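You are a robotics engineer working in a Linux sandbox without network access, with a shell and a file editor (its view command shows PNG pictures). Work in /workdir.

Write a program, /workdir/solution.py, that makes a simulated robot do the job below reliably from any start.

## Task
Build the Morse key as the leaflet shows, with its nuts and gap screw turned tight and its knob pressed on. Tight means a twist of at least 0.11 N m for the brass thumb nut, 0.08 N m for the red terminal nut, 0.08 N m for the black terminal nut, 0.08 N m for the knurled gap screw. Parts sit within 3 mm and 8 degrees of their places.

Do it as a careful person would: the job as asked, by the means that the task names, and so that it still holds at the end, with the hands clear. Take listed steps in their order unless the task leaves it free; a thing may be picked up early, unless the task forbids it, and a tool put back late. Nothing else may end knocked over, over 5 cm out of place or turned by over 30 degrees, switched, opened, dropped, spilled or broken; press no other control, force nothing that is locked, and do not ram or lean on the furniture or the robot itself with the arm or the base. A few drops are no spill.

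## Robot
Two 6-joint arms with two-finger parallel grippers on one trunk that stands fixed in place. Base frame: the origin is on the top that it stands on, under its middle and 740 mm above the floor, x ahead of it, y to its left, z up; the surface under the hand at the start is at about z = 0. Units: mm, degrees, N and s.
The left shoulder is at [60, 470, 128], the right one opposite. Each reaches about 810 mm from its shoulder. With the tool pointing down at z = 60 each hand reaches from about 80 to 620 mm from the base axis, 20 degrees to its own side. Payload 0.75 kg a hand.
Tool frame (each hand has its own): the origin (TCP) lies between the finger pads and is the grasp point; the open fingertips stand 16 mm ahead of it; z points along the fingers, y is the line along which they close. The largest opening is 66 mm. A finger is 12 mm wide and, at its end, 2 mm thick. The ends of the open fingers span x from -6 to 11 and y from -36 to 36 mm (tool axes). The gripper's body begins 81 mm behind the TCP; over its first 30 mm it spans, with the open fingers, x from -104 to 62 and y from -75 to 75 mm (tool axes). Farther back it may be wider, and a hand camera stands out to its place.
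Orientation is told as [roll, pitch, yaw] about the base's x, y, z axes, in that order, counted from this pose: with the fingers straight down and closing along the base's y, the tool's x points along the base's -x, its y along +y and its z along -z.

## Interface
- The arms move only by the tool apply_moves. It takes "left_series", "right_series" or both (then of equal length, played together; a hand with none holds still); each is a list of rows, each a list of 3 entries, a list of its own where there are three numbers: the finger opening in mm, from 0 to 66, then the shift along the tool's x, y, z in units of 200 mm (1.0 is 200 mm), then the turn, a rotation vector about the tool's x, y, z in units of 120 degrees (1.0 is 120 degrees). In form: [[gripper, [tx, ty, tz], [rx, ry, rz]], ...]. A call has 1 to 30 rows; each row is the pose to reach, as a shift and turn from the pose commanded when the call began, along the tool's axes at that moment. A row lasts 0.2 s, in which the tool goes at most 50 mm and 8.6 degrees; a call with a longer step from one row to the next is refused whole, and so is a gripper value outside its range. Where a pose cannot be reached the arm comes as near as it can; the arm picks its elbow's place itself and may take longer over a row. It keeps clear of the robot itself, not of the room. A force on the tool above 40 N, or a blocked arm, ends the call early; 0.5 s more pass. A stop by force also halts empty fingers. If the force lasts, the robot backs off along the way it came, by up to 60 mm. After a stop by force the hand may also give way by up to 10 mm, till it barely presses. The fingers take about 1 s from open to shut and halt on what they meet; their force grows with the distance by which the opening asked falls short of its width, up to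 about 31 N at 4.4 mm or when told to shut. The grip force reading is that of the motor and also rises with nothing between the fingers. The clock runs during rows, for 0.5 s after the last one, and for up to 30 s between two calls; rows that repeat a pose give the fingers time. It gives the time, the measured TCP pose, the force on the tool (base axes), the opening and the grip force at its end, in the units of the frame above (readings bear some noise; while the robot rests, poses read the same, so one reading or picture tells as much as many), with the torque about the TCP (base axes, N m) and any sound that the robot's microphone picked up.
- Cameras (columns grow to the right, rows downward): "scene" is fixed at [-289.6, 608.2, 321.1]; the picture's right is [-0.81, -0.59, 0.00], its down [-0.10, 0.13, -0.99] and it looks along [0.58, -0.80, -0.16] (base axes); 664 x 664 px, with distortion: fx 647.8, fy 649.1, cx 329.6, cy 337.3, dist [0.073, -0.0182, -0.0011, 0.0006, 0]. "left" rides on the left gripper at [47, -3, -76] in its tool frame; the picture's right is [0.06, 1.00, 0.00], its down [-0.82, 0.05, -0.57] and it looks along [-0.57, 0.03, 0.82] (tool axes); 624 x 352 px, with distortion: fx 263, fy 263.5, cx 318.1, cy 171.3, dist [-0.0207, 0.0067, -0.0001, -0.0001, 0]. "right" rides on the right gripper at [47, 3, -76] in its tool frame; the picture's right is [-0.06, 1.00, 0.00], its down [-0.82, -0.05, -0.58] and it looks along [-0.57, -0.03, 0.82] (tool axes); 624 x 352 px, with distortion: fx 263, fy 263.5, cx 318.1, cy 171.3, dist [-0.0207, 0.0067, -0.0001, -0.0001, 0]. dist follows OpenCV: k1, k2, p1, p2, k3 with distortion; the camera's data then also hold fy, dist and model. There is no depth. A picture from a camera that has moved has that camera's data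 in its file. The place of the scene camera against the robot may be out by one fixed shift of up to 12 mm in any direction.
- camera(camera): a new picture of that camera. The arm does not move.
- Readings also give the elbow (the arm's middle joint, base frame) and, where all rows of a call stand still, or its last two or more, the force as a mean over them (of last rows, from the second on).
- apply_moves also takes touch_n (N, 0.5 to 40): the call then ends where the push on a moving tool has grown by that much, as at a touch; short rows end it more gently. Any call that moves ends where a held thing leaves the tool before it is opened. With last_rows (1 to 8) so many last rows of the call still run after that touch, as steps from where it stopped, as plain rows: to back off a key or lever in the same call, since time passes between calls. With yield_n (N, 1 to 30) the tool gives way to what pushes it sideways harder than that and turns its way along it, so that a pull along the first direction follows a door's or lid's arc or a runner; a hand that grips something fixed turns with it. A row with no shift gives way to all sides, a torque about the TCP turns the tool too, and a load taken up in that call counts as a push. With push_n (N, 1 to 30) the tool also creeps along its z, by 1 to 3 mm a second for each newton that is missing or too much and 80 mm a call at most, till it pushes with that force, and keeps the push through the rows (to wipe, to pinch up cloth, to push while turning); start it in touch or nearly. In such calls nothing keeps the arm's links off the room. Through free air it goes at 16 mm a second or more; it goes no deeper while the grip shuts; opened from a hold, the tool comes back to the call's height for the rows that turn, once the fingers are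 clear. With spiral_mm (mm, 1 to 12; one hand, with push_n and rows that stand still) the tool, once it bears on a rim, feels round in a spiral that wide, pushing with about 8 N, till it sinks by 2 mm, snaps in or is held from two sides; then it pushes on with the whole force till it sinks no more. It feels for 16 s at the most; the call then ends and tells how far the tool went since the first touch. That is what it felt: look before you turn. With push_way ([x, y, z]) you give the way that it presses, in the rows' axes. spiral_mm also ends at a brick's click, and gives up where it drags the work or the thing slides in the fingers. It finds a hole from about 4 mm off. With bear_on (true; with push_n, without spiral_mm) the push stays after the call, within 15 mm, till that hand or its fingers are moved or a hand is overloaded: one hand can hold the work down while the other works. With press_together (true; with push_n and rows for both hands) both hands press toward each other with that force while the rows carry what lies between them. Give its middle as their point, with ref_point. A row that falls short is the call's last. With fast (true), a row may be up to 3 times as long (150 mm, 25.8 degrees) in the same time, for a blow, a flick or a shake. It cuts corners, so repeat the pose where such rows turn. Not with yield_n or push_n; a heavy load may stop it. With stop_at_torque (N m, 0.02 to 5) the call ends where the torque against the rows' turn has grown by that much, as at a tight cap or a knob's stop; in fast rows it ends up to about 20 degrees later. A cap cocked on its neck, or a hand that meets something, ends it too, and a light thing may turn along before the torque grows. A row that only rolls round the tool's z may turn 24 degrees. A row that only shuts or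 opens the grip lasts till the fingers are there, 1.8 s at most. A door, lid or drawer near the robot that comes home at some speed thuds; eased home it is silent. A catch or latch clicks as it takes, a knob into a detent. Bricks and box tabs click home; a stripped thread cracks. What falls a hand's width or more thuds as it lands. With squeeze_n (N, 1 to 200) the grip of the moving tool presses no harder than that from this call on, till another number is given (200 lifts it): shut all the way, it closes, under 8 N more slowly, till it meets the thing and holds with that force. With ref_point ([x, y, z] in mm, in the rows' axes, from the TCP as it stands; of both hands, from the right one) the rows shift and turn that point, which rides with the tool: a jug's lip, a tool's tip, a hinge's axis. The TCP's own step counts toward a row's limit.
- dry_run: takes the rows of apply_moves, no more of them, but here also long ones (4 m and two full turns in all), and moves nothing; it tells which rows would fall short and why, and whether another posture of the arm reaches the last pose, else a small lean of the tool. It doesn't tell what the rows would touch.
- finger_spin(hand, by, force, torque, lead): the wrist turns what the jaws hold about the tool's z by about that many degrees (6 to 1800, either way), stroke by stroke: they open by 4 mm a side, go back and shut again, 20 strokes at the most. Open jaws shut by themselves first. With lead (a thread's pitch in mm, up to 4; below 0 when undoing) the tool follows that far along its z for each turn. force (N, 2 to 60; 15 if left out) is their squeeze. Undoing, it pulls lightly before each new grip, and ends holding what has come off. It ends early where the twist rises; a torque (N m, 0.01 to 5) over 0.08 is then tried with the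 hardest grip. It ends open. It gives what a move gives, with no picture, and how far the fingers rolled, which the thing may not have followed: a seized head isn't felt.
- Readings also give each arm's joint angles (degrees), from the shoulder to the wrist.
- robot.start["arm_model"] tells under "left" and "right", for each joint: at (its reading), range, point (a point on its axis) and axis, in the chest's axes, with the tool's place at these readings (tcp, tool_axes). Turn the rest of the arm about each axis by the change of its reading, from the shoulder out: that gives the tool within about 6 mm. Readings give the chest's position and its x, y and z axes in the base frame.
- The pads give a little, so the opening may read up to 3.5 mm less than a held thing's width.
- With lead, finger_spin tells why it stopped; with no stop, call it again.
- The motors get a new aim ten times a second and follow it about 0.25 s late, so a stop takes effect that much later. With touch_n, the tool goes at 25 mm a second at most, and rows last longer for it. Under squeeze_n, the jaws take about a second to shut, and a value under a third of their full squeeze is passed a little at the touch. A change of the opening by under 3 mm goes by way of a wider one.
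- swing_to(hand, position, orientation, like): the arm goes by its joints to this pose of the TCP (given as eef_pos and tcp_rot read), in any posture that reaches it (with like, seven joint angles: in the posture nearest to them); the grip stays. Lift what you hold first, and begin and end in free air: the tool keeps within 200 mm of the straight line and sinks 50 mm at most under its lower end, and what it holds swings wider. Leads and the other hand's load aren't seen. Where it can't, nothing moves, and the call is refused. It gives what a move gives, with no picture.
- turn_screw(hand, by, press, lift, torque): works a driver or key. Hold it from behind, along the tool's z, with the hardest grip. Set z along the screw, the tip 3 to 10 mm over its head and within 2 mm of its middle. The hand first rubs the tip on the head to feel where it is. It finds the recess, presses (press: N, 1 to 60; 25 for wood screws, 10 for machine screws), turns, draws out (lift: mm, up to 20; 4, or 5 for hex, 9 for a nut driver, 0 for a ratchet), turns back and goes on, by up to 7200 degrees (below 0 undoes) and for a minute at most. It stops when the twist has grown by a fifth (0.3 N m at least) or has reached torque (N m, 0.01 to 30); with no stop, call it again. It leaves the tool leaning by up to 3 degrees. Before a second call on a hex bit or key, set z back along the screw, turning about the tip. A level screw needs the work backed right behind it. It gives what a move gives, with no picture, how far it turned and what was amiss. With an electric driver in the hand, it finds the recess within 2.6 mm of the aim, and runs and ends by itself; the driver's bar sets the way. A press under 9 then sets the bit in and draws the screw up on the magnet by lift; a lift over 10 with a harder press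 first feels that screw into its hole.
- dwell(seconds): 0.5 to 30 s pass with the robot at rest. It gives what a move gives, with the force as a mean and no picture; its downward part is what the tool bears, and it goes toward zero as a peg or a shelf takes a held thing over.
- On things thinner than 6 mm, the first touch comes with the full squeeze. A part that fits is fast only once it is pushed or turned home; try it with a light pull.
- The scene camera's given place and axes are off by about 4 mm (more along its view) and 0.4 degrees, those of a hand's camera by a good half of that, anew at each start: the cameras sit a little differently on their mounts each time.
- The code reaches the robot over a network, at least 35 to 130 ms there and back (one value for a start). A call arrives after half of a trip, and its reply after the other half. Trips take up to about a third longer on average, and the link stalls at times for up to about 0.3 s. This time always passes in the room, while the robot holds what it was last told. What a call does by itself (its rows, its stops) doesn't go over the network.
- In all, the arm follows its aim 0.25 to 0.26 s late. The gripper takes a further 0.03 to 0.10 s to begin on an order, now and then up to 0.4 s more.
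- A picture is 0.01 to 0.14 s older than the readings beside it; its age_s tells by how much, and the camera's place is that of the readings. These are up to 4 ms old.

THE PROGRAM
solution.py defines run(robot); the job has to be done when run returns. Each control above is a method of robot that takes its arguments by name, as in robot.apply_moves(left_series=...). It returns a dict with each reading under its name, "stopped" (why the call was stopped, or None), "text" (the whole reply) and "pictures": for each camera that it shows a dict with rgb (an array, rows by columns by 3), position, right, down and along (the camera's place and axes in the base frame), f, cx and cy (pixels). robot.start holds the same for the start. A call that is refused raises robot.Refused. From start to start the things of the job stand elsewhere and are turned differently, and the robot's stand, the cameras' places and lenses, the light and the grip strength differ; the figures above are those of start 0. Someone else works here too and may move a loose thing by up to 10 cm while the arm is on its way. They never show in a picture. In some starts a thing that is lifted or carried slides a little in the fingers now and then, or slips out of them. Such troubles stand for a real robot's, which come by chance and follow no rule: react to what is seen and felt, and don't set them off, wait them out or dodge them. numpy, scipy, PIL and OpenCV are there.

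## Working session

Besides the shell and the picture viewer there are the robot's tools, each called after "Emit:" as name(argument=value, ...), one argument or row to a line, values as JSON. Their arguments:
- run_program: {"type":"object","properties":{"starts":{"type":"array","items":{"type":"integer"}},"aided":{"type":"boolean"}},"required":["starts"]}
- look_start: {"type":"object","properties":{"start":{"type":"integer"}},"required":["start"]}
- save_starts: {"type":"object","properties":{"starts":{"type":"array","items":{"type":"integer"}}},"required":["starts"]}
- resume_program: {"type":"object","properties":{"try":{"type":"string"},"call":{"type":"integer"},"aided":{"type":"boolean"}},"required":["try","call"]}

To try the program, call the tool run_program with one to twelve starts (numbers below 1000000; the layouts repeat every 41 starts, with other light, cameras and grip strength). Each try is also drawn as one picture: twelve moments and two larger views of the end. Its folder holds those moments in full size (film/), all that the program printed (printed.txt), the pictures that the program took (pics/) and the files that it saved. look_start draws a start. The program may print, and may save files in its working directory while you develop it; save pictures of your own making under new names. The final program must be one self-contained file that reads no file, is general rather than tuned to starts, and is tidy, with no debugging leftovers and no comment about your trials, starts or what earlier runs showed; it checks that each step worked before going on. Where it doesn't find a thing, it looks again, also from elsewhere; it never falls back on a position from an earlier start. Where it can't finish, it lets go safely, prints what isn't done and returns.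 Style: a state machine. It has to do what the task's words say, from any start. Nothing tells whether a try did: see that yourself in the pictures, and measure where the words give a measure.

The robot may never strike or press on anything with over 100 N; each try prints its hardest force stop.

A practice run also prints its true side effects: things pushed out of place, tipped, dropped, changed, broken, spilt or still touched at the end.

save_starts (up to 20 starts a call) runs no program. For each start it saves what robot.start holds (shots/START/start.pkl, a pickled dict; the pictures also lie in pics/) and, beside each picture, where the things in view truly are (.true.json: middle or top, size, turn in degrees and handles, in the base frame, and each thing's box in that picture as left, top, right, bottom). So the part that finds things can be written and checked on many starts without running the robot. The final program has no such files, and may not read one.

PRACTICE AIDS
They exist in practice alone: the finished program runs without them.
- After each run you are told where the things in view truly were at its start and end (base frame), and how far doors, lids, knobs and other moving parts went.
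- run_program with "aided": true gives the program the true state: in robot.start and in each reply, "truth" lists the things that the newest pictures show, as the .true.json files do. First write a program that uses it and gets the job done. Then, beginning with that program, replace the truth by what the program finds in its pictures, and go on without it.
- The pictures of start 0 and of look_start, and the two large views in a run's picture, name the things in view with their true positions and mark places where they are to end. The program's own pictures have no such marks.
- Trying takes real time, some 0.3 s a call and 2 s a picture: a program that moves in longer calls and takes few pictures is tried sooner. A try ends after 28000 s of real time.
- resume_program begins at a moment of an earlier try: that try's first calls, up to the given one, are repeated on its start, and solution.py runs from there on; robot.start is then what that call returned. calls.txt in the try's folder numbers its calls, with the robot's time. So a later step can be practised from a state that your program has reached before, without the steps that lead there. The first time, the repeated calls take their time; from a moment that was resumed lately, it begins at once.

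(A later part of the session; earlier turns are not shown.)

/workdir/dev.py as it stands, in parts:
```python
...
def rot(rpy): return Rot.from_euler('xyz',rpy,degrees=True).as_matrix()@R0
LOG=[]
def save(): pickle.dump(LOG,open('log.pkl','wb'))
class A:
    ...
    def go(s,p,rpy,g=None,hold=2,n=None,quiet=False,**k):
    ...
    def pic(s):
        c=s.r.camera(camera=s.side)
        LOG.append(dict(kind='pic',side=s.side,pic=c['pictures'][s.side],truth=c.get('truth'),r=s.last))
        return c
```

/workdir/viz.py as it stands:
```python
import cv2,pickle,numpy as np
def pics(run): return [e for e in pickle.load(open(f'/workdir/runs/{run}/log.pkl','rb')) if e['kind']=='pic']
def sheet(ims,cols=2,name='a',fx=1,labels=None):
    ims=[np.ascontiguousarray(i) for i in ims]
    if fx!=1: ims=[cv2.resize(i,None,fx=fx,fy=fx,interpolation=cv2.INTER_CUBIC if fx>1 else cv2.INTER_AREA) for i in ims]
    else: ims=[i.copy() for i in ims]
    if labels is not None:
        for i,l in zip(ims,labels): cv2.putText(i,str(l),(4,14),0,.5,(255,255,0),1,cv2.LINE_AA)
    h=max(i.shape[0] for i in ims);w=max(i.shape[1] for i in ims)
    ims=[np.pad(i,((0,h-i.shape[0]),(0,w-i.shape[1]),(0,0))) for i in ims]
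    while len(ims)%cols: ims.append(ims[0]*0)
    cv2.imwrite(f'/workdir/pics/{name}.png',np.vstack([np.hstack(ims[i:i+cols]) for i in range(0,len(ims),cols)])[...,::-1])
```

View /workdir/pics/a.png

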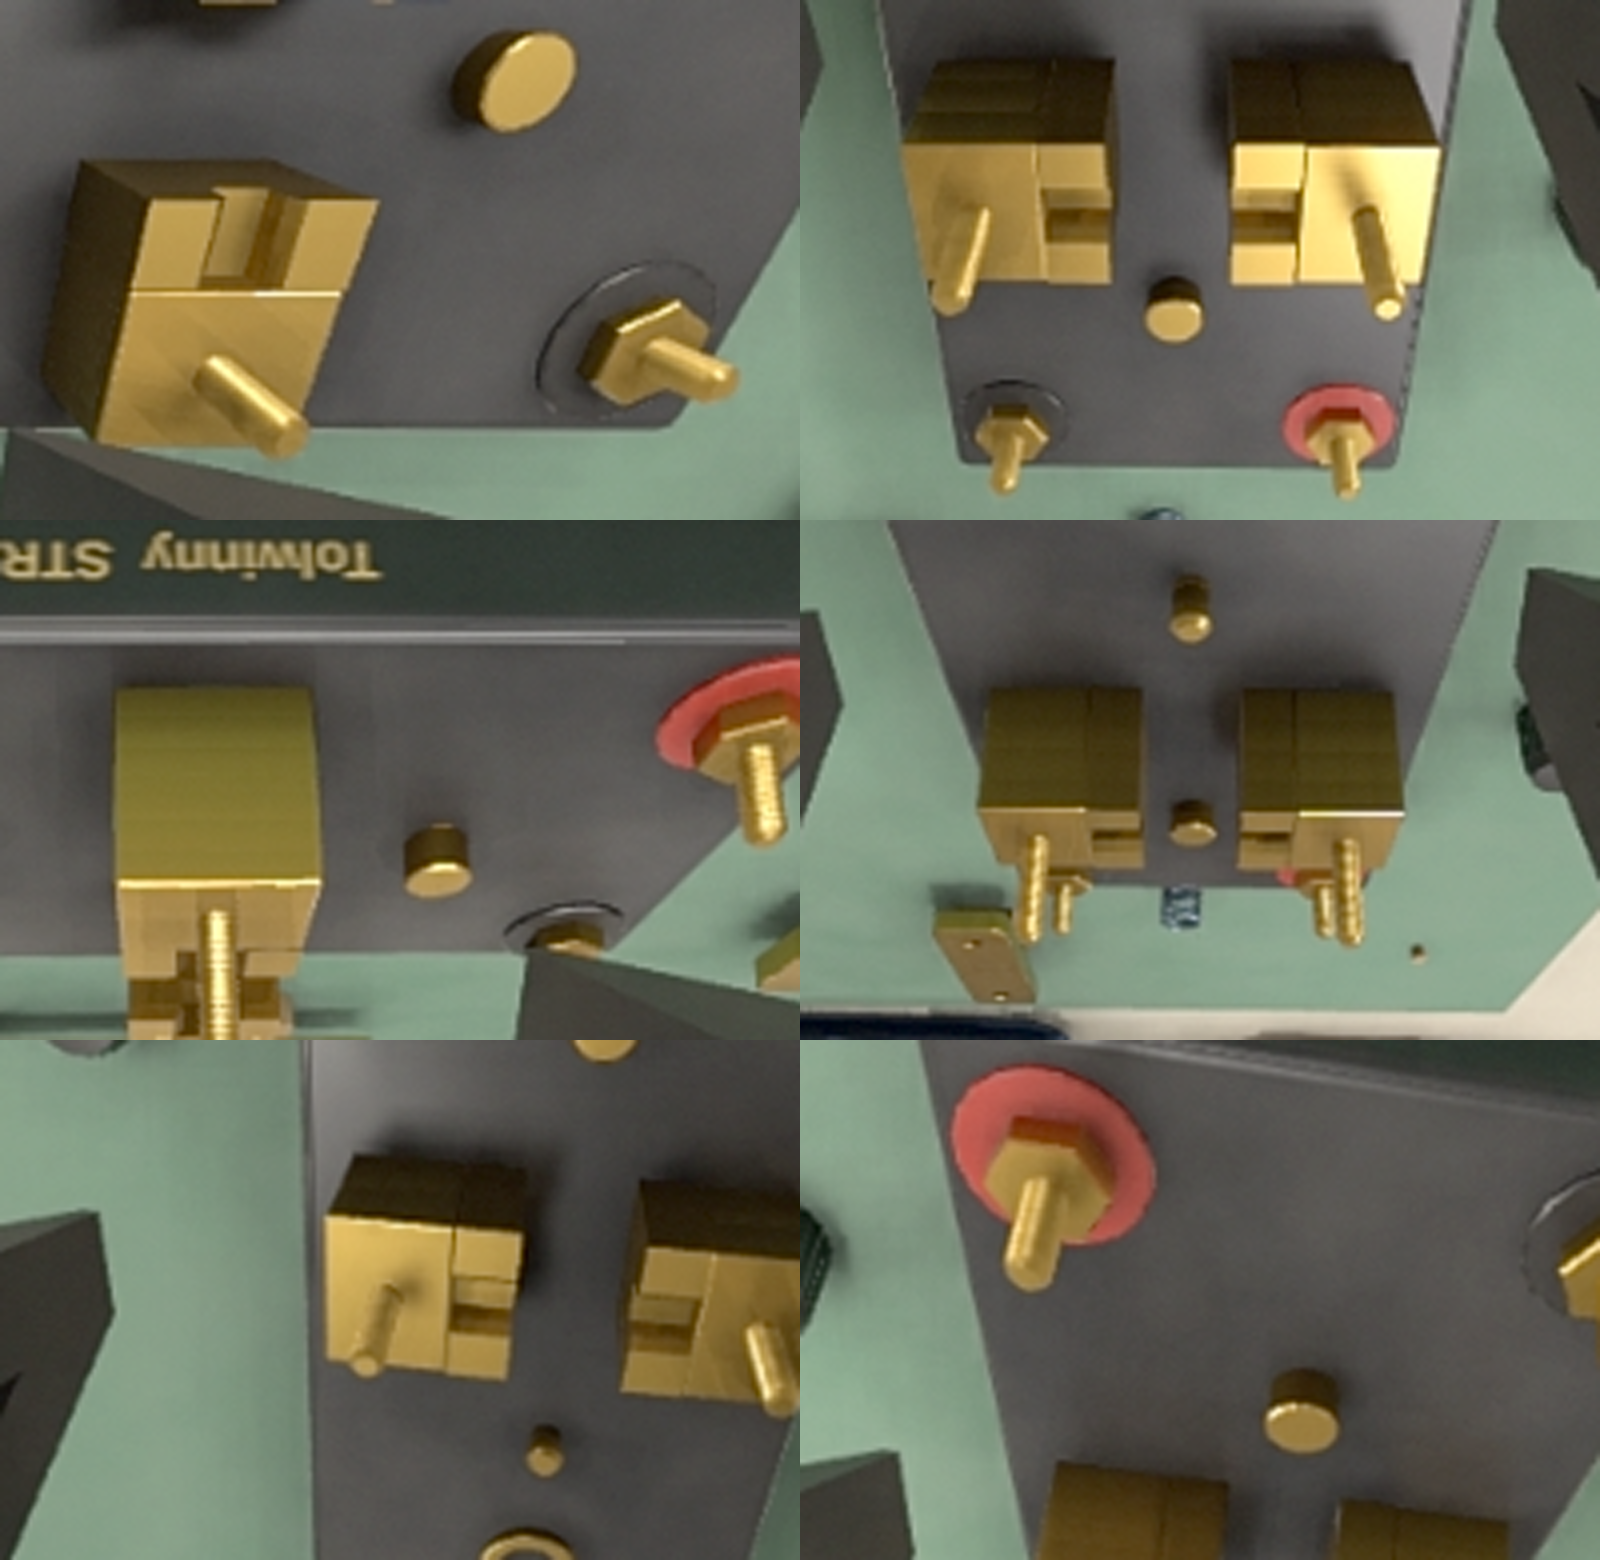

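```bash
cd /workdir; python3 - <<'E'
import pickle,numpy as np
np.set_printoptions(precision=4,suppress=True,linewidth=160)
from dev import rot
for s in (0,1,2,5,18,41,82):
    d=pickle.load(open(f'shots/{s}/start.pkl','rb'))
    for side in ('left','right'):
        p=d['pictures'][side];R=rot(d[side+'_tcp_rot'])
        Rc=np.array([p['right'],p['down'],p['along']]).T
        print(s,side,p['f'],p['fy'],p['cx'],p['cy'],p['dist'],R.T@(p['position']-d[side+'_eef_pos']),(R.T@Rc).T.ravel())
for s in (0,1,2):
    d=pickle.load(open(f'shots/{s}/start.pkl','rb'))
    m=d['arm_model']['right'];P=np.array(m['point']);print(np.linalg.norm(np.diff(np.vstack([P,m['tcp']]),axis=0),axis=1), np.array(m['tcp'])+d['chest position']-d['right_eef_pos'])
E
```

```text
0 left 263.0 263.5 318.1 171.3 [-0.02  0.01 -0.   -0.    0.  ] [ 46.58  -3.4  -75.77] [ 0.06  1.    0.   -0.82  0.05 -0.57 -0.57  0.03  0.82]
0 right 263.0 263.5 318.1 171.3 [-0.02  0.01 -0.   -0.    0.  ] [ 46.11   3.17 -75.38] [-0.06  1.    0.   -0.82 -0.05 -0.57 -0.57 -0.04  0.82]
1 left 263.0 263.5 318.1 171.3 [-0.02  0.01 -0.   -0.    0.  ] [ 46.61  -2.45 -76.02] [ 0.06  1.    0.   -0.82  0.05 -0.57 -0.57  0.03  0.82]
1 right 263.0 263.5 318.1 171.3 [-0.02  0.01 -0.   -0.    0.  ] [ 47.55   3.6  -75.62] [-0.06  1.    0.   -0.82 -0.05 -0.57 -0.57 -0.04  0.82]
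2 left 263.0 263.5 318.1 171.3 [-0.02  0.01 -0.   -0.    0.  ] [ 47.45  -2.87 -75.94] [ 0.06  1.    0.   -0.82  0.05 -0.57 -0.57  0.03  0.82]
2 right 263.0 263.5 318.1 171.3 [-0.02  0.01 -0.   -0.    0.  ] [ 46.82   1.56 -75.64] [-0.06  1.    0.   -0.82 -0.05 -0.58 -0.57 -0.04  0.82]
5 left 263.0 263.5 318.1 171.3 [-0.02  0.01 -0.   -0.    0.  ] [ 46.68  -3.21 -75.37] [ 0.06  1.    0.   -0.82  0.05 -0.58 -0.57  0.03  0.82]
5 right 263.0 263.5 318.1 171.3 [-0.02  0.01 -0.   -0.    0.  ] [ 46.85   3.29 -75.13] [-0.06  1.    0.   -0.82 -0.05 -0.58 -0.57 -0.04  0.82]
18 left 263.0 263.5 318.1 171.3 [-0.02  0.01 -0.   -0.    0.  ] [ 47.4   -2.4  -75.56] [ 0.06  1.   -0.   -0.82  0.05 -0.58 -0.57  0.04  0.82]
18 right 263.0 263.5 318.1 171.3 [-0.02  0.01 -0.   -0.    0.  ] [ 47.52   2.1  -75.1 ] [-0.06  1.   -0.   -0.82 -0.05 -0.58 -0.57 -0.03  0.82]
41 left 263.0 263.5 318.1 171.3 [-0.02  0.01 -0.   -0.    0.  ] [ 46.94  -3.39 -75.65] [ 0.06  1.   -0.   -0.82  0.05 -0.58 -0.57  0.04  0.82]
41 right 263.0 263.5 318.1 171.3 [-0.02  0.01 -0.   -0.    0.  ] [ 45.99   2.95 -75.55] [-0.06  1.   -0.   -0.82 -0.05 -0.57 -0.57 -0.03  0.82]
82 left 263.0 263.5 318.1 171.3 [-0.02  0.01 -0.   -0.    0.  ] [ 46.45  -3.3  -75.75] [ 0.06  1.   -0.   -0.82  0.05 -0.57 -0.57  0.03  0.82]
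82 right 263.0 263.5 318.1 171.3 [-0.02  0.01 -0.   -0.    0.  ] [ 46.38   4.13 -75.55] [-0.06  1.    0.   -0.82 -0.05 -0.58 -0.57 -0.03  0.82]
[ 48.     0.   305.91 200.02  99.98 104.71  95.01] [-0.2 -0.5 -0.1]
[ 48.     0.   305.85 200.04  99.99 104.71  95.01] [0.1 0.2 0.1]
[ 48.     0.   305.91 200.05  99.96 104.71  95.01] [ 0.1 -0.1  0. ]
```

```bash
cd /workdir; cat > solution.py <<'E'
import sys; sys.path.insert(0,'/workdir')
from dev import *
def run(robot):
    t=time.time()
    L=A(robot,'left');R=A(robot,'right')
    pickle.dump(robot.start,open('start.pkl','wb'))
    def G(a,p,o,**k): a.go(p,o,quiet=True,**k)
    G(L,[300,200,250],[0,0,0]);G(R,[300,-40,200],[0,0,0],g=19)
    G(L,[300,60,200],[0,-55,-90]);G(L,[300,20,200],[0,-55,-90]);L.pic()
    G(L,[300,60,200],[0,-55,-90]);G(R,[300,-40,200],[0,0,90]);L.pic()
    G(R,[300,-40,200],[0,0,90],g=66,hold=6);L.pic()
    G(L,[300,200,250],[0,0,0]);G(L,[300,300,250],[0,0,0])
    G(R,[250,-150,200],[0,0,0])
    def views(a,c,yaw,hs=((0,55,0),(-42,48,18))):
        c=np.array(c,float);u=np.array([np.cos(np.radians(yaw)),np.sin(np.radians(yaw)),0])
        G(a,[c[0],c[1],150],[0,0,yaw])
        for pit,h,back in hs:
            G(a,c-u*back+[0,0,h],[0,pit,yaw]);a.pic()
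        G(a,[c[0],c[1],150],[0,0,yaw])
    views(R,[200,-172,0],30);views(R,[128,-58,0],45);views(R,[217,-4,9],30);views(R,[267,-15,9],30,((0,70,0),(-42,48,28)))
    views(R,[397,-237,9],30,((0,70,0),(-42,60,18)));views(R,[444,-239,9],90,((0,60,0),(-42,48,28)));views(R,[518,-260,9],90,((0,70,0),(-42,55,28)))
    views(R,[484,-110,9],90,((0,80,0),(-42,70,58)));views(R,[484,-64,9],20,((0,75,0),(-30,75,0)))
    G(R,[330,-300,250],[0,0,0])
    views(L,[353,84,9],-20);views(L,[419,126,9],0,((0,70,0),(-42,48,18)));views(L,[419,126,9],-90,((0,70,0),(-42,48,40)))
    save();print(time.time()-t)
E
mkdir -p src; cat > src/10_geom.py <<'E'


# ------------------------------------------------------------------ geometry

DOWN = np.diag([-1.0, 1.0, -1.0])
UP = np.array([0.0, 0.0, 1.0])


def turn(vector):
    """The rotation matrix of a rotation vector in degrees."""
    return Rotation.from_rotvec(np.array(vector, float), degrees=True).as_matrix()


def turn_vector(matrix):
    return Rotation.from_matrix(matrix[:3, :3]).as_rotvec(degrees=True)


def pose(place=(0, 0, 0), axes=None):
    frame = np.eye(4)
    frame[:3, 3] = place
    if axes is not None:
        frame[:3, :3] = axes
    return frame


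def level_pose(place, yaw=0.0):
    return pose(place, turn([0, 0, yaw]))


def hand_axes(yaw, pitch=0.0):
    """Tool axes with the fingers down; a negative pitch points them away from the camera's side."""
    return turn([0, 0, yaw]) @ turn([0, pitch, 0]) @ DOWN


def inv(frame):
    return pose(-frame[:3, :3].T @ frame[:3, 3], frame[:3, :3].T)


def carry(frame, points):
    return np.asarray(points, float) @ frame[:3, :3].T + frame[:3, 3]


def unit(vector):
    vector = np.asarray(vector, float)
    return vector / np.maximum(np.linalg.norm(vector, axis=-1, keepdims=True), 1e-9)


def norm(vector):
    return float(np.linalg.norm(vector))


def wrap(angle, period=360.0):
    return (angle + period / 2) % period - period / 2


def heading(vector):
    return float(np.degrees(np.arctan2(vector[1], vector[0])))


def angle_between(a, b):
    return float(np.degrees(np.arccos(np.clip(unit(a) @ unit(b), -1, 1))))


def swing(a, b):
    """The smallest rotation that takes direction a to direction b."""
    axis = np.cross(a, b)
    if norm(axis) < 1e-9:
        axis = np.cross(a, [0.6, 0.8, 0.0])
    return turn(unit(axis) * angle_between(a, b))


def offset(a, b):
    """The shift (mm) and turn (degrees) from pose a to pose b, in the axes both are given in."""
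    return np.concatenate([b[:3, 3] - a[:3, 3], turn_vector(b[:3, :3] @ a[:3, :3].T)])


def nudged(frame, change):
    return pose(frame[:3, 3] + change[:3], turn(change[3:]) @ frame[:3, :3])


def shifted(frame, shift):
    return pose(frame[:3, 3] + shift, frame[:3, :3])
E
cat > src/00_head.py <<'E'
"""Build the Morse key of the leaflet with two soft arms and their hand cameras."""

import cv2
import numpy as np
from scipy.spatial import ConvexHull
from scipy.spatial.transform import Rotation
E
```

```text
(no output)
```

Emit:
run_program(
  starts=[0],
  aided=true,
)

```text
start 0: the program ran to its end; ended at 133 s after 86 calls; force stops 0; side effects: none; picture: runs/007_start0/film.png
truly, at the start (base frame, mm): contact stud middle [217.0, -4.0, 16.0], turned -116.0 degrees; coil spring middle [353.0, 84.0, 16.0], turned -118.0 degrees; key lever middle [484.0, -64.0, 32.0], turned -90.0 degrees; bearing bridge middle [419.0, 126.0, 22.0], turned -90.0 degrees; finger disc middle [444.0, -239.0, 21.0], turned -90.0 degrees; brass thumb nut middle [200.0, -172.0, 9.0], turned 78.0 degrees; brass thumb nut middle [128.0, -58.0, 7.0], turned 174.0 degrees; knurled gap screw middle [397.0, -237.0, 25.0], turned -43.0 degrees; key knob middle [518.0, -260.0, 23.0], turned -104.0 degrees; red terminal nut middle [549.0, -126.0, 9.0], turned -91.0 degrees; black terminal nut middle [267.0, -15.0, 18.0], turned -167.0 degrees; key base middle [349.0, -60.0, 43.0], turned -90.0 degrees; green work board middle [374.0, -64.0, 14.0], turned -90.0 degrees; green t-shirt middle [329.0, -518.0, 42.0]; morse key leaflet middle [664.0, -69.0, 133.0], turned -89.0 degrees; orange t-shirt middle [278.0, 398.0, 51.0]
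truly, at the end (base frame, mm): contact stud middle [217.0, -4.0, 16.0], turned -116.0 degrees; coil spring middle [353.0, 84.0, 16.0], turned -118.0 degrees; key lever middle [484.0, -64.0, 32.0], turned -90.0 degrees; bearing bridge middle [419.0, 126.0, 22.0], turned -90.0 degrees; finger disc middle [444.0, -239.0, 21.0], turned -90.0 degrees; brass thumb nut middle [200.0, -172.0, 9.0], turned 78.0 degrees; brass thumb nut middle [128.0, -58.0, 7.0], turned 174.0 degrees; knurled gap screw middle [397.0, -237.0, 25.0], turned -43.0 degrees; key knob middle [518.0, -260.0, 23.0], turned -104.0 degrees; red terminal nut middle [549.0, -126.0, 9.0], turned -91.0 degrees; black terminal nut middle [267.0, -15.0, 18.0], turned -167.0 degrees; key base middle [349.0, -60.0, 43.0], turned -90.0 degrees; green work board middle [374.0, -64.0, 14.0], turned -90.0 degrees; orange t-shirt middle [278.0, 398.0, 51.0]; morse key leaflet middle [664.0, -69.0, 133.0], turned -89.0 degrees; folded blue t-shirt middle [582.0, 387.0, 29.0], turned -89.0 degrees
202.62338376045227
```

```bash
cd /workdir; python3 - <<'E'
from viz import *
P=pics('007_start0')
print(len(P))
gam=lambda a:((a/255.)**.7*255).astype(np.uint8)
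sheet([gam(e['pic']['rgb'][::-1,::-1][60:352,200:430]) for e in P[:3]],3,'a',fx=2.3)
sheet([gam(e['pic']['rgb'][::-1,::-1][130:352,220:410]) for e in P[3:]],6,'b',fx=1.6,labels=range(3,40))
E
```

```text
27
```

View /workdir/pics/a.png

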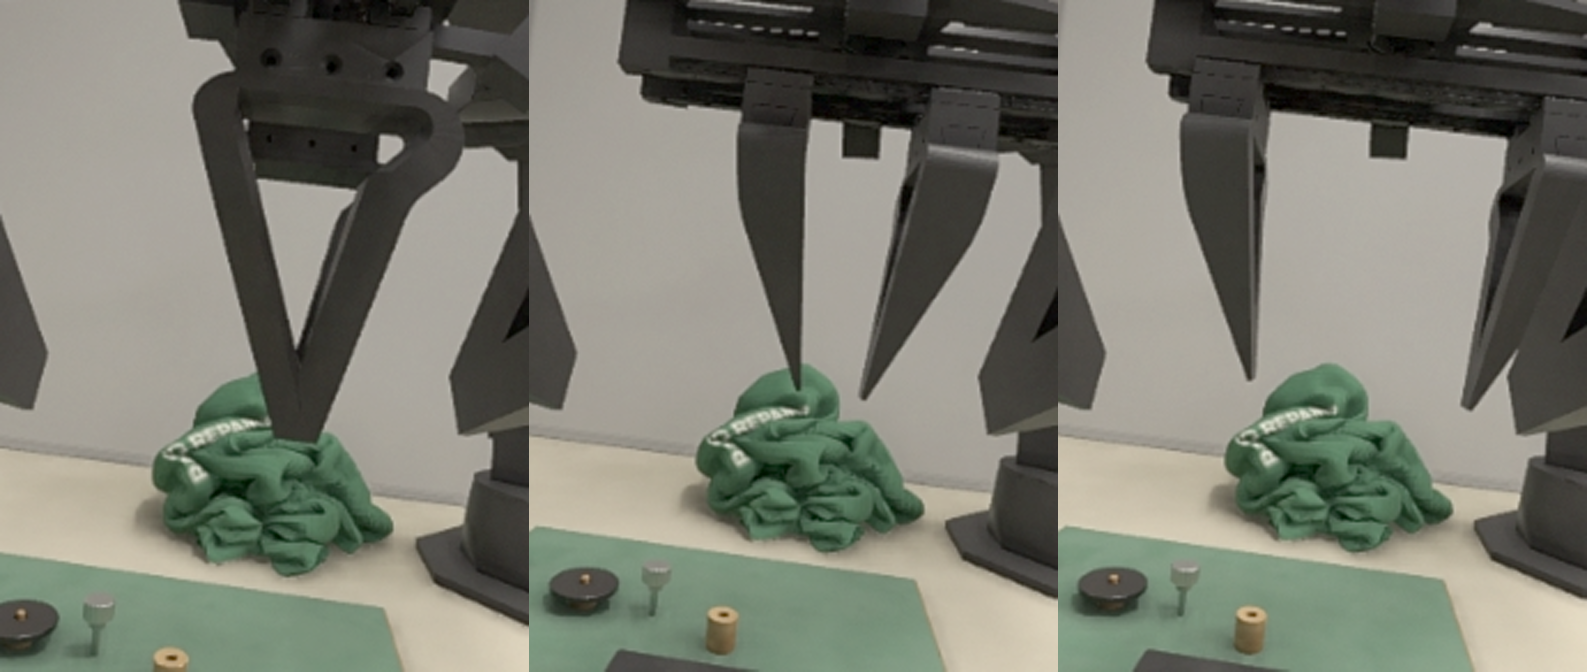

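View /workdir/pics/b.png

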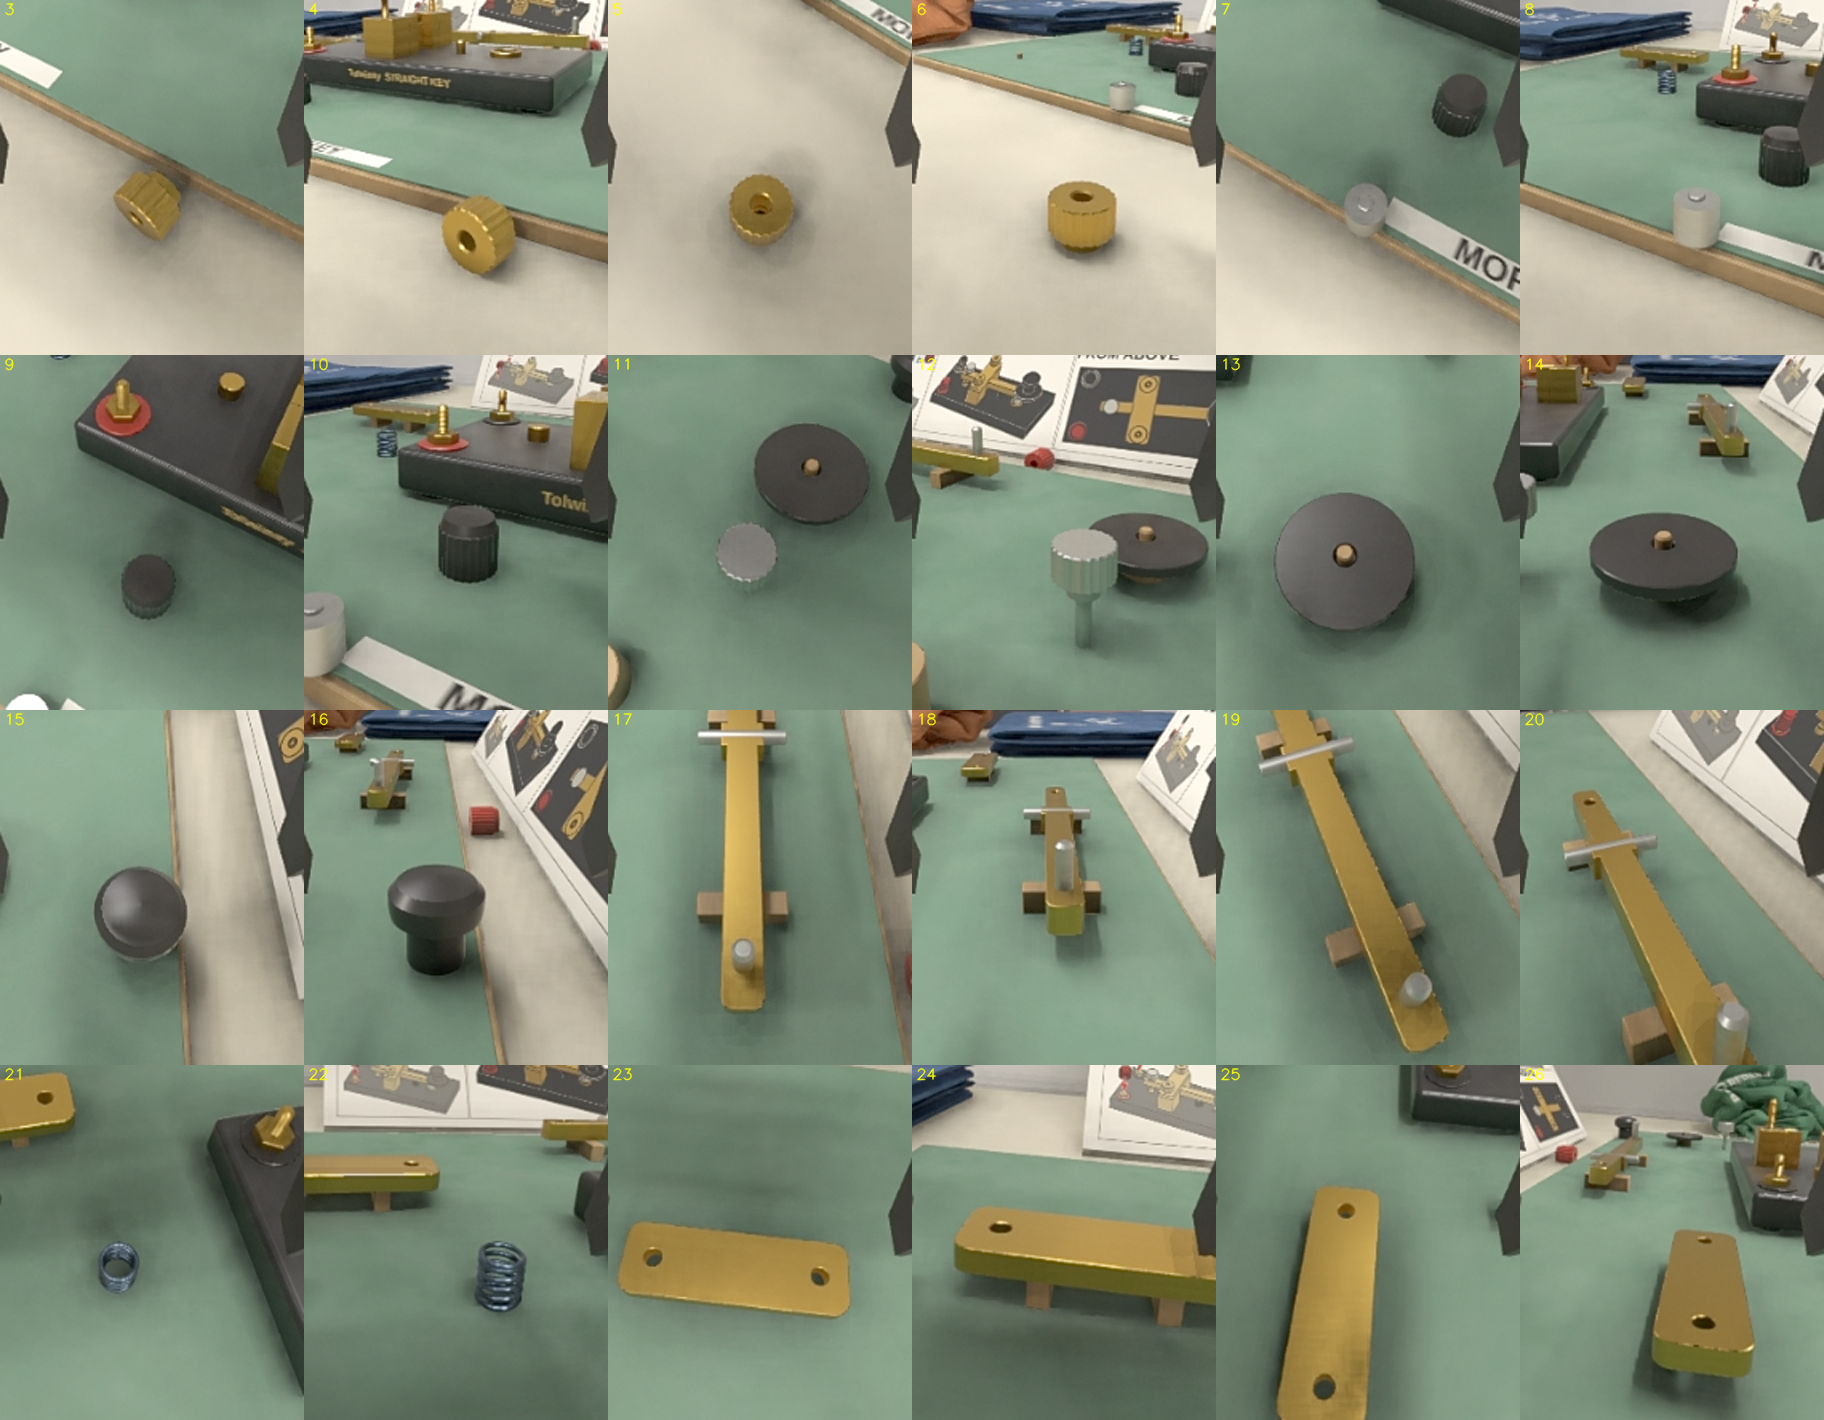

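```bash
cd /workdir
cat > src/20_shapes.py <<'E'


# ------------------------------------------------------------------ shapes

GREEN, TABLE, BLACK, BRASS, RED, STEEL, BLUE, WOOD, FINGER, HOLE = range(10)


class Solid:
    """A convex piece: its face planes, and its edges with the two faces that meet at each."""

    def __init__(self, points, stuff, creases=True):
        self.points = np.asarray(points, float)
        self.stuff = stuff
        hull = ConvexHull(self.points)
        normals = hull.equations[:, :3]
        ends, sides = [], []
        for face, neighbours in enumerate(hull.neighbors):
            for corner, other in enumerate(neighbours):
                if other > face and normals[face] @ normals[other] < 0.9999:
                    ends.append(np.delete(hull.simplices[face], corner))
                    sides.append((normals[face], normals[other]))
        self.ends, self.sides = np.array(ends), np.array(sides)
        self.sharp = creases & (np.sum(self.sides[:, 0] * self.sides[:, 1], axis=1) < 0.3)
        self.planes = hull.equations[np.unique(hull.equations.round(4), axis=0, return_index=True)[1]]


class Shape:
    """Convex pieces that move as one."""

    def __init__(self, *solids):
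        self.solids = solids
        firsts = np.cumsum([0] + [len(s.points) for s in solids])
        self.points = np.vstack([s.points for s in solids])
        self.ends = np.vstack([s.ends + first for s, first in zip(solids, firsts)])
        self.sides = np.vstack([s.sides for s in solids])
        self.sharp = np.concatenate([s.sharp for s in solids])
        self.owner = np.concatenate([np.full(len(s.ends), i) for i, s in enumerate(solids)])
        self.planes = np.vstack([s.planes for s in solids])
        self.counts = np.array([len(s.planes) for s in solids])
        self.stuff = np.array([s.stuff for s in solids])
        self.middles = np.array([s.points.mean(axis=0) for s in solids])


def block(xs, ys, zs, stuff, corner=0.0, bevel=0.0, creases=True):
    """A box; its upright corners may be rounded and its level edges bevelled."""
    angles = np.radians([0, 30, 60, 90] if corner else [0])
    levels = [(zs[0], 0), (zs[1], 0)]
    if bevel:
        levels = [(zs[0], bevel), (zs[0] + bevel, 0), (zs[1] - bevel, 0), (zs[1], bevel)]
    points = [(x - sx * (corner - (corner - inset) * np.cos(a)), y - sy * (corner - (corner - inset) * np.sin(a)), z)
              for sx, x in zip((-1, 1), xs) for sy, y in zip((-1, 1), ys) for a in angles for z, inset in levels]
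    return Solid(points, stuff, creases)


def turned(profile, stuff, at=(0, 0), sides=24, axes=np.eye(3), creases=True):
    """A convex body of revolution from (radius, height) pairs."""
    angles = np.arange(sides) * 2 * np.pi / sides
    points = np.array([(r * np.cos(a), r * np.sin(a), z) for r, z in profile for a in angles])
    return Solid(points @ axes.T + [at[0], at[1], at[2] if len(at) > 2 else 0], stuff, creases)


def rod(radius, low, high, stuff, at=(0, 0), **more):
    return turned([(radius, low), (radius, high)], stuff, at, **more)


def mark(radius, height, stuff=HOLE, at=(0, 0)):
    """A round patch in a level face, such as the mouth of a hole."""
    return rod(radius, height - 0.03, height + 0.03, stuff, at, sides=16, creases=False)
E
cat > src/30_sight.py <<'E'


# ------------------------------------------------------------------ seeing

class Picture:
    """One picture of a hand camera. Points are in the camera's frame: right, down, along."""

    def __init__(self, shot, balance=(1.0, 1.0, 1.0)):
        self.rgb = cv2.GaussianBlur(shot["rgb"].astype(np.float32), (0, 0), 0.6) * np.float32(balance)
        self.focus = np.array([shot["f"], shot.get("fy", shot["f"])])
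        self.centre = np.array([shot["cx"], shot["cy"]])
        self.dist = np.array(shot.get("dist", np.zeros(5)), float)
        self.size = np.array(self.rgb.shape[1::-1])

    def distort(self, flat):
        k1, k2, p1, p2, k3 = self.dist
        x, y = flat[..., 0], flat[..., 1]
        rr = np.minimum(x * x + y * y, 4.0)
        gain = 1 + rr * (k1 + rr * (k2 + rr * k3))
        return np.stack([x * gain + 2 * p1 * x * y + p2 * (rr + 2 * x * x),
                         y * gain + 2 * p2 * x * y + p1 * (rr + 2 * y * y)], axis=-1)

    def pixels(self, points):
        points = np.asarray(points, float)
        return self.distort(points[..., :2] / np.maximum(points[..., 2:], 1.0)) * self.focus + self.centre

    def rays(self, pixels):
        goal = (np.asarray(pixels, float) - self.centre) / self.focus
        flat = goal.copy()
        for _ in range(3):
            flat += goal - self.distort(flat)
        return np.concatenate([flat, np.ones_like(flat[..., :1])], axis=-1)

    def holds(self, pixels, margin=3):
        return np.all((pixels >= margin) & (pixels <= self.size - 1 - margin), axis=-1)

    def sample(self, pixels):
        """Colours at a table of pixel positions."""
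        return cv2.remap(self.rgb, pixels.astype(np.float32), None, cv2.INTER_LINEAR, borderMode=cv2.BORDER_REPLICATE)


def tone(rgb):
    """Log brightness, red over green and yellow over blue."""
    total = rgb.sum(axis=-1) + 20.0
    red, green, blue = rgb[..., 0], rgb[..., 1], rgb[..., 2]
    return np.stack([np.log(total), (red - green) / total, ((red + green) / 2 - blue) / total], axis=-1)


def likeness(rgb):
    """For each colour, the log likelihood that it shows each stuff (last axis)."""
    tones = tone(rgb)
    result = np.full(rgb.shape[:-1] + (10,), 0.02, np.float32)
    for stuff, share, middle, spread in PALETTE:
        distance = np.square((tones - np.float32(middle)) / np.float32(spread)).sum(axis=-1)
        result[..., stuff] += share / np.prod(spread) / 15.7 * (1 + distance / 8) ** -5.5
    return np.log(result)


def cast(rays, bodies):
    """For rays from the camera: the depth and number of the first piece that each meets among (shape, pose) pairs."""
    normals = np.vstack([s.planes[:, :3] @ at[:3, :3].T for s, at in bodies])
    offsets = np.concatenate([s.planes[:, 3] - s.planes[:, :3] @ at[:3, :3].T @ at[:3, 3] for s, at in bodies])
    counts = np.concatenate([s.counts for s, _ in bodies])
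    firsts = np.cumsum(counts) - counts
    slope = rays.astype(np.float32) @ normals.T.astype(np.float32)
    slope[slope == 0] = 1e-9
    depth = -offsets.astype(np.float32) / slope
    enter = np.maximum.reduceat(np.where(slope < 0, depth, 0), firsts, axis=1)
    leave = np.minimum.reduceat(np.where(slope > 0, depth, 1e9), firsts, axis=1)
    enter[enter >= leave] = 1e9
    piece = enter.argmin(axis=1)
    return enter[np.arange(len(rays)), piece], piece


class Outline:
    """Points along the visible edges of a shape, with their outward normals and the stuffs on both sides."""

    def __init__(self, picture, shape, at, others, step=3.0):
        corners = carry(at, shape.points)
        spots = picture.pixels(corners)
        first, last = shape.ends.T
        facing = np.einsum("esk,ek->es", shape.sides, inv(at)[:3, 3] - shape.points[first]) > 0
        rim = facing[:, 0] != facing[:, 1]
        edges = np.flatnonzero((rim | (facing[:, 0] & shape.sharp)) & (np.maximum(corners[first, 2], corners[last, 2]) > 30))
        span = np.minimum(np.linalg.norm(spots[first[edges]] - spots[last[edges]], axis=1), 900)
        counts = np.ceil(span / step).astype(int) * (span > 0.3)
        edge = np.repeat(edges, counts)
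        share = (np.arange(len(edge)) - np.repeat(np.cumsum(counts) - counts, counts) + 0.5) / np.repeat(counts, counts)
        weight = np.repeat(span / np.maximum(counts, 1), counts) / step
        way = corners[last[edge]] - corners[first[edge]]
        seen = corners[first[edge]] + share[:, None] * way
        pixels = picture.pixels(seen)
        keep = picture.holds(pixels) & (seen[:, 2] > 30)
        edge, share, weight, way, seen, pixels = (v[keep] for v in (edge, share, weight, way, seen, pixels))
        normal = unit(picture.pixels(seen + 0.1 * unit(way)) - pixels)[:, ::-1] * [1, -1]
        inward = picture.pixels(seen + 0.1 * unit(carry(at, shape.middles)[shape.owner[edge]] - seen)) - pixels
        normal *= -np.sign(np.sum(normal * inward, axis=1, keepdims=True))
        bodies = [(shape, at)] + list(others)
        stuffs = np.concatenate([s.stuff for s, _ in bodies])
        depth, piece = cast(picture.rays(np.vstack([pixels - 0.7 * normal, pixels + 2.0 * normal])), bodies)
        stuff = np.where(depth < 1e8, stuffs[piece], -1).reshape(2, -1)
        depth, piece = depth.reshape(2, -1), piece.reshape(2, -1)
        slack = 1.5 + 0.025 * seen[:, 2]
        keep = (piece[0] == shape.owner[edge]) & (depth[1] > seen[:, 2] - slack)
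        keep &= ~rim[edge] | (stuff[0] != stuff[1]) | (depth[1] > seen[:, 2] + 2 * slack)
        self.points = carry(inv(at), seen[keep])
        self.edge, self.share, self.weight = edge[keep], share[keep], weight[keep]
        self.pixels, self.normal = pixels[keep], normal[keep]
        self.inner, self.outer = stuff[:, keep]

    def __len__(self):
        return len(self.points)

    def search(self, picture, reach):
        """Move along each normal to the edge that fits best; gives its distance (pixels) and how good it is."""
        steps = np.arange(-reach - 3, reach + 4)
        strip = picture.sample(self.pixels[:, None] + steps[None, :, None] * self.normal[:, None])
        rows = np.arange(len(self))
        change = np.linalg.norm(strip[:, 2:] - strip[:, :-2], axis=2)
        level = np.sqrt(np.linalg.norm(strip[:, 2:] + strip[:, :-2], axis=2) + 30)
        middle, before, after = change[:, 2:-2], change[:, 1:-3], change[:, 3:-1]
        strength = (change / level)[:, 2:-2]
        like = likeness(strip)
        inner = like[rows, :, self.inner]
        rivals = np.where(np.arange(10) == self.inner[:, None, None], -9, like)[:, :, :FINGER].max(axis=2)
        outer = np.where((self.outer >= 0)[:, None], like[rows, :, self.outer], rivals)
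        vote = np.tanh((inner - outer) / 3)
        inside, outside = (vote[:, :-6] + vote[:, 1:-5]) / 2, (vote[:, 5:-1] + vote[:, 6:]) / 2
        match = np.clip((inside - outside) / 1.5, 0.0, 1.0)
        own = np.tanh(np.clip(inner - like.max(axis=2) + 4, 0, 4) / 2)
        alike = (self.inner == self.outer) | (self.inner == HOLE) | ((self.inner == BLACK) & (self.outer == FINGER))
        match = np.where(alike[:, None], 0.5 * own[:, 5:-1], match)
        worth = strength ** 2 / (strength ** 2 + 0.5) * match * ((middle >= before) & (middle > after))
        best = np.argmax(worth * np.exp(-0.5 * (steps[3:-3] / (0.7 * reach)) ** 2), axis=1)
        low, top, high = before[rows, best], middle[rows, best], after[rows, best]
        fine = np.clip((high - low) / (2 * np.maximum(2 * top - low - high, 1e-3)), -0.5, 0.5)
        return steps[3:-3][best] + fine, worth[rows, best]
E
cat > src/25_models.py <<'E'

PALETTE = [
    (GREEN, 1.0, (5.75, -0.115, 0.045), (0.35, 0.03, 0.025)),
    (TABLE, 1.0, (6.25, 0.02, 0.06), (0.25, 0.015, 0.025)),
    (BLACK, 0.7, (5.15, 0.0, 0.0), (0.4, 0.02, 0.02)),
    (BLACK, 0.3, (4.6, -0.04, 0.02), (0.35, 0.04, 0.03)),
    (BRASS, 0.6, (5.9, 0.1, 0.29), (0.35, 0.04, 0.06)),
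    (BRASS, 0.4, (4.9, 0.07, 0.28), (0.45, 0.07, 0.08)),
    (RED, 1.0, (5.6, 0.42, 0.22), (0.4, 0.1, 0.08)),
    (STEEL, 1.0, (6.0, -0.01, 0.025), (0.3, 0.025, 0.02)),
    (BLUE, 1.0, (5.2, -0.13, -0.09), (0.5, 0.05, 0.07)),
    (WOOD, 1.0, (5.8, 0.11, 0.16), (0.4, 0.03, 0.04)),
    (FINGER, 1.0, (4.8, 0.0, 0.01), (0.4, 0.02, 0.02)),
    (HOLE, 1.0, (4.6, 0.02, 0.1), (0.6, 0.1, 0.15)),
]
E
cat > build.py <<'E'
import glob,sys
def text(upto='99'): return ''.join(open(f).read() for f in sorted(glob.glob('/workdir/src/*.py')) if f.split('/')[-1][:2]<=upto)
if __name__=='__main__':
    open('/workdir/solution.py','w').write(text()); open('/workdir/lib.py','w').write(text())
E
cat > cal1.py <<'E'
from lib import *
from viz import *
from dev import rot
from scipy.optimize import least_squares
import scipy.sparse as sp
np.set_printoptions(precision=2,suppress=True,linewidth=160)
P0=dict(ph=17.,pl=1.5,bx=-16.,bh=12.,bi=10.,bm=20.,bo=39.,bz=47.,sy=28.,sr=2.5,ax=-52.,ar=5.,az=24.,px=26.,pr=3.,pz=27.,rx=58.,ro=10.,ri=7.,rz=20.,tx=-85.,ty=31.,wr=11.5,wz=18.5,hr=7.,hz=23.,tz=38.,tr=2.5,sl=3.5,sz=40.,L=100.,W=46.,st=67.)
def base(p):
    g=type('o',(),p);S=[block((-g.L,g.L),(-g.W,g.W),(g.pl,g.ph),BLACK,3,1.0)]
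    for s in (1,-1):
        ys=lambda a,b:(a,b) if s>0 else (-b,-a)
        S+=[block((g.bx-g.bh,g.bx+g.bh),ys(g.bi,g.bo),(g.ph,g.bz),BRASS),
            turned([(g.sr,g.bz),(g.sr,g.st-1.2),(g.sr-1.2,g.st)],BRASS,(g.bx,s*g.sy),12,creases=False),
            rod(g.wr,g.ph,g.wz,RED if s<0 else BLACK,(g.tx,s*g.ty),creases=False),
            turned([(g.hr,g.wz),(g.hr,g.hz)],BRASS,(g.tx,s*g.ty),6,axes=turn([0,0,HEXA])),
            turned([(g.tr,g.hz),(g.tr,g.tz-1.2),(g.tr-1.2,g.tz)],BRASS,(g.tx,s*g.ty),12,creases=False)]
    S+=[rod(g.ar,g.ph,g.az,BRASS,(g.ax,0),sides=16),turned([(g.pr,g.ph),(g.pr,g.pz-1),(g.pr-1,g.pz)],BRASS,(g.px,0),12,creases=False),
        rod(g.ro,g.ph,g.rz,BRASS,(g.rx,0)),mark(g.ri,g.rz,HOLE,(g.rx,0))]
    return Shape(*S)
HEXA=30
KEY=level_pose((349,-60,9),-90)
BOARD=Shape(block((-290,290),(-160,160),(0,9),GREEN));BAT=level_pose((374,-64,0),-90)
def finger(s):
    f=lambda pts:[(x,s*y,z) for x,y,z in pts]
    return Shape(Solid(f([(8.5,0,17),(-1,0,17),(8.5,1.5,17),(-1,1.5,17),(27,3,-35),(27,18,-35),(-15,3,-35),(-15,18,-35)]),FINGER),
      Solid(f([(27,3,-35),(27,18,-35),(-15,3,-35),(-15,18,-35),(38,4,-50),(38,21,-50),(36,4,-62),(36,21,-62),(-20,4,-62),(-20,21,-62)]),FINGER))
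FI=[finger(-1),finger(1)]
def campose(pic): return pose(pic['position'],np.array([pic['right'],pic['down'],pic['along']]).T)
def toolpose(e): return pose(e['r'][e['side']+'_eef_pos'],rot(e['r'][e['side']+'_tcp_rot']))
def fingers(e):
    T=inv(campose(e['pic']))@toolpose(e);g=e['r'][e['side']+'_finger_gap']
    return [(FI[0],T@pose((0,-g/2,0))),(FI[1],T@pose((0,g/2,0)))]
def draw(pic,outs,z=2,found=None):
    im=cv2.resize(((np.clip(pic.rgb,0,255)/255)**.75*255).astype(np.uint8),None,fx=z,fy=z,interpolation=cv2.INTER_CUBIC)
    for o in outs:
        for p in o.pixels: cv2.circle(im,tuple(np.round(((p+.5)*z-.5)*16).astype(int)),10,(255,0,255),-1,cv2.LINE_AA,4)
    return im
def solve(pic,o,d,w,at,sig,prior=None):
    goal=o.pixels+o.normal*d[:,None]
    for it in range(5):
        X=carry(at,o.points);r=np.sum((pic.pixels(X)-goal)*o.normal,1)
        n=o.normal*pic.focus
        g=np.column_stack([n/X[:,2:],-np.sum(n*X[:,:2],1)/X[:,2]**2])
        J=np.hstack([g,np.cross(X-at[:3,3],g)*np.pi/180])
        W=w*o.weight/(1+(r/sig)**2)**2
        H=J.T@(J*W[:,None])+np.diag([1e-2]*3+[.1]*3)*sig**2
        at=nudged(at,-np.linalg.solve(H,J.T@(W*r)))
    return at,r
def coarse(pic,sh,at,others):
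    o=Outline(pic,sh,at,others,5);like=likeness(pic.rgb);like=np.clip(like-like.max(2,keepdims=True),-3,0)
    k=(o.inner!=o.outer)&(o.outer>=0)&(o.inner!=HOLE)
    D=np.mgrid[-44:45:2,-44:45:2].reshape(2,-1).T
    sc=0
    for s,a,b in((-2,o.inner,o.outer),(2,o.outer,o.inner)):
        q=np.round(o.pixels[k]+s*o.normal[k]).astype(int)[None]+D[:,None];x=np.clip(q[...,0],0,623);y=np.clip(q[...,1],0,351)
        sc=sc+((like[y,x,a[k]]-like[y,x,b[k]])*o.weight[k]*np.where(o.inner[k]==BRASS,2,1)).sum(1)
    d=D[sc.argmax()];c=o.pixels.mean(0)
    return pose(axes=swing(unit(pic.rays(c)),unit(pic.rays(c+d))))@at
def others(e,at): return fingers(e)+[(BOARD,at@inv(KEY)@BAT)]
E
python3 build.py; cat > t.py <<'E'
from cal1 import *
import time
E=pics('006_start0')[6:];sh=base(P0);ims=[]
for e in [E[i] for i in (2,4,5,7,8,9)]:
    pic=Picture(e['pic']);at=inv(campose(e['pic']))@KEY;t=time.time()
    at=coarse(pic,sh,at,others(e,at))
    for reach in (10,8,6,4):
        o=Outline(pic,sh,at,others(e,at));d,w=o.search(pic,reach);at,r=solve(pic,o,d,w,at,reach/2)
    print(len(o),time.time()-t,offset(campose(e['pic']),KEY@inv(at)))
    F=fingers(e)
    ims.append(draw(pic,[Outline(pic,sh,at,others(e,at))]+[Outline(pic,*f,[]) for f in F],1.5)[:380])
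sheet(ims,2)
E
python3 t.py
```

```text
480 0.19233059883117676 [-0.52 -1.23 -4.52  0.85 -1.1   3.87]
610 0.17415213584899902 [-3.28  2.46 -1.7  -0.06 -1.12  3.25]
643 0.18032479286193848 [-7.    2.41 -2.44 -1.1  -0.58  3.91]
578 0.15620923042297363 [-2.17  9.57  2.08 -1.84 -1.36  2.67]
684 0.19708633422851562 [-4.97  5.56  3.61 -1.68 -2.46  3.36]
516 0.16538214683532715 [-3.7  -4.33 -2.4  -0.29 -3.57  2.64]
```

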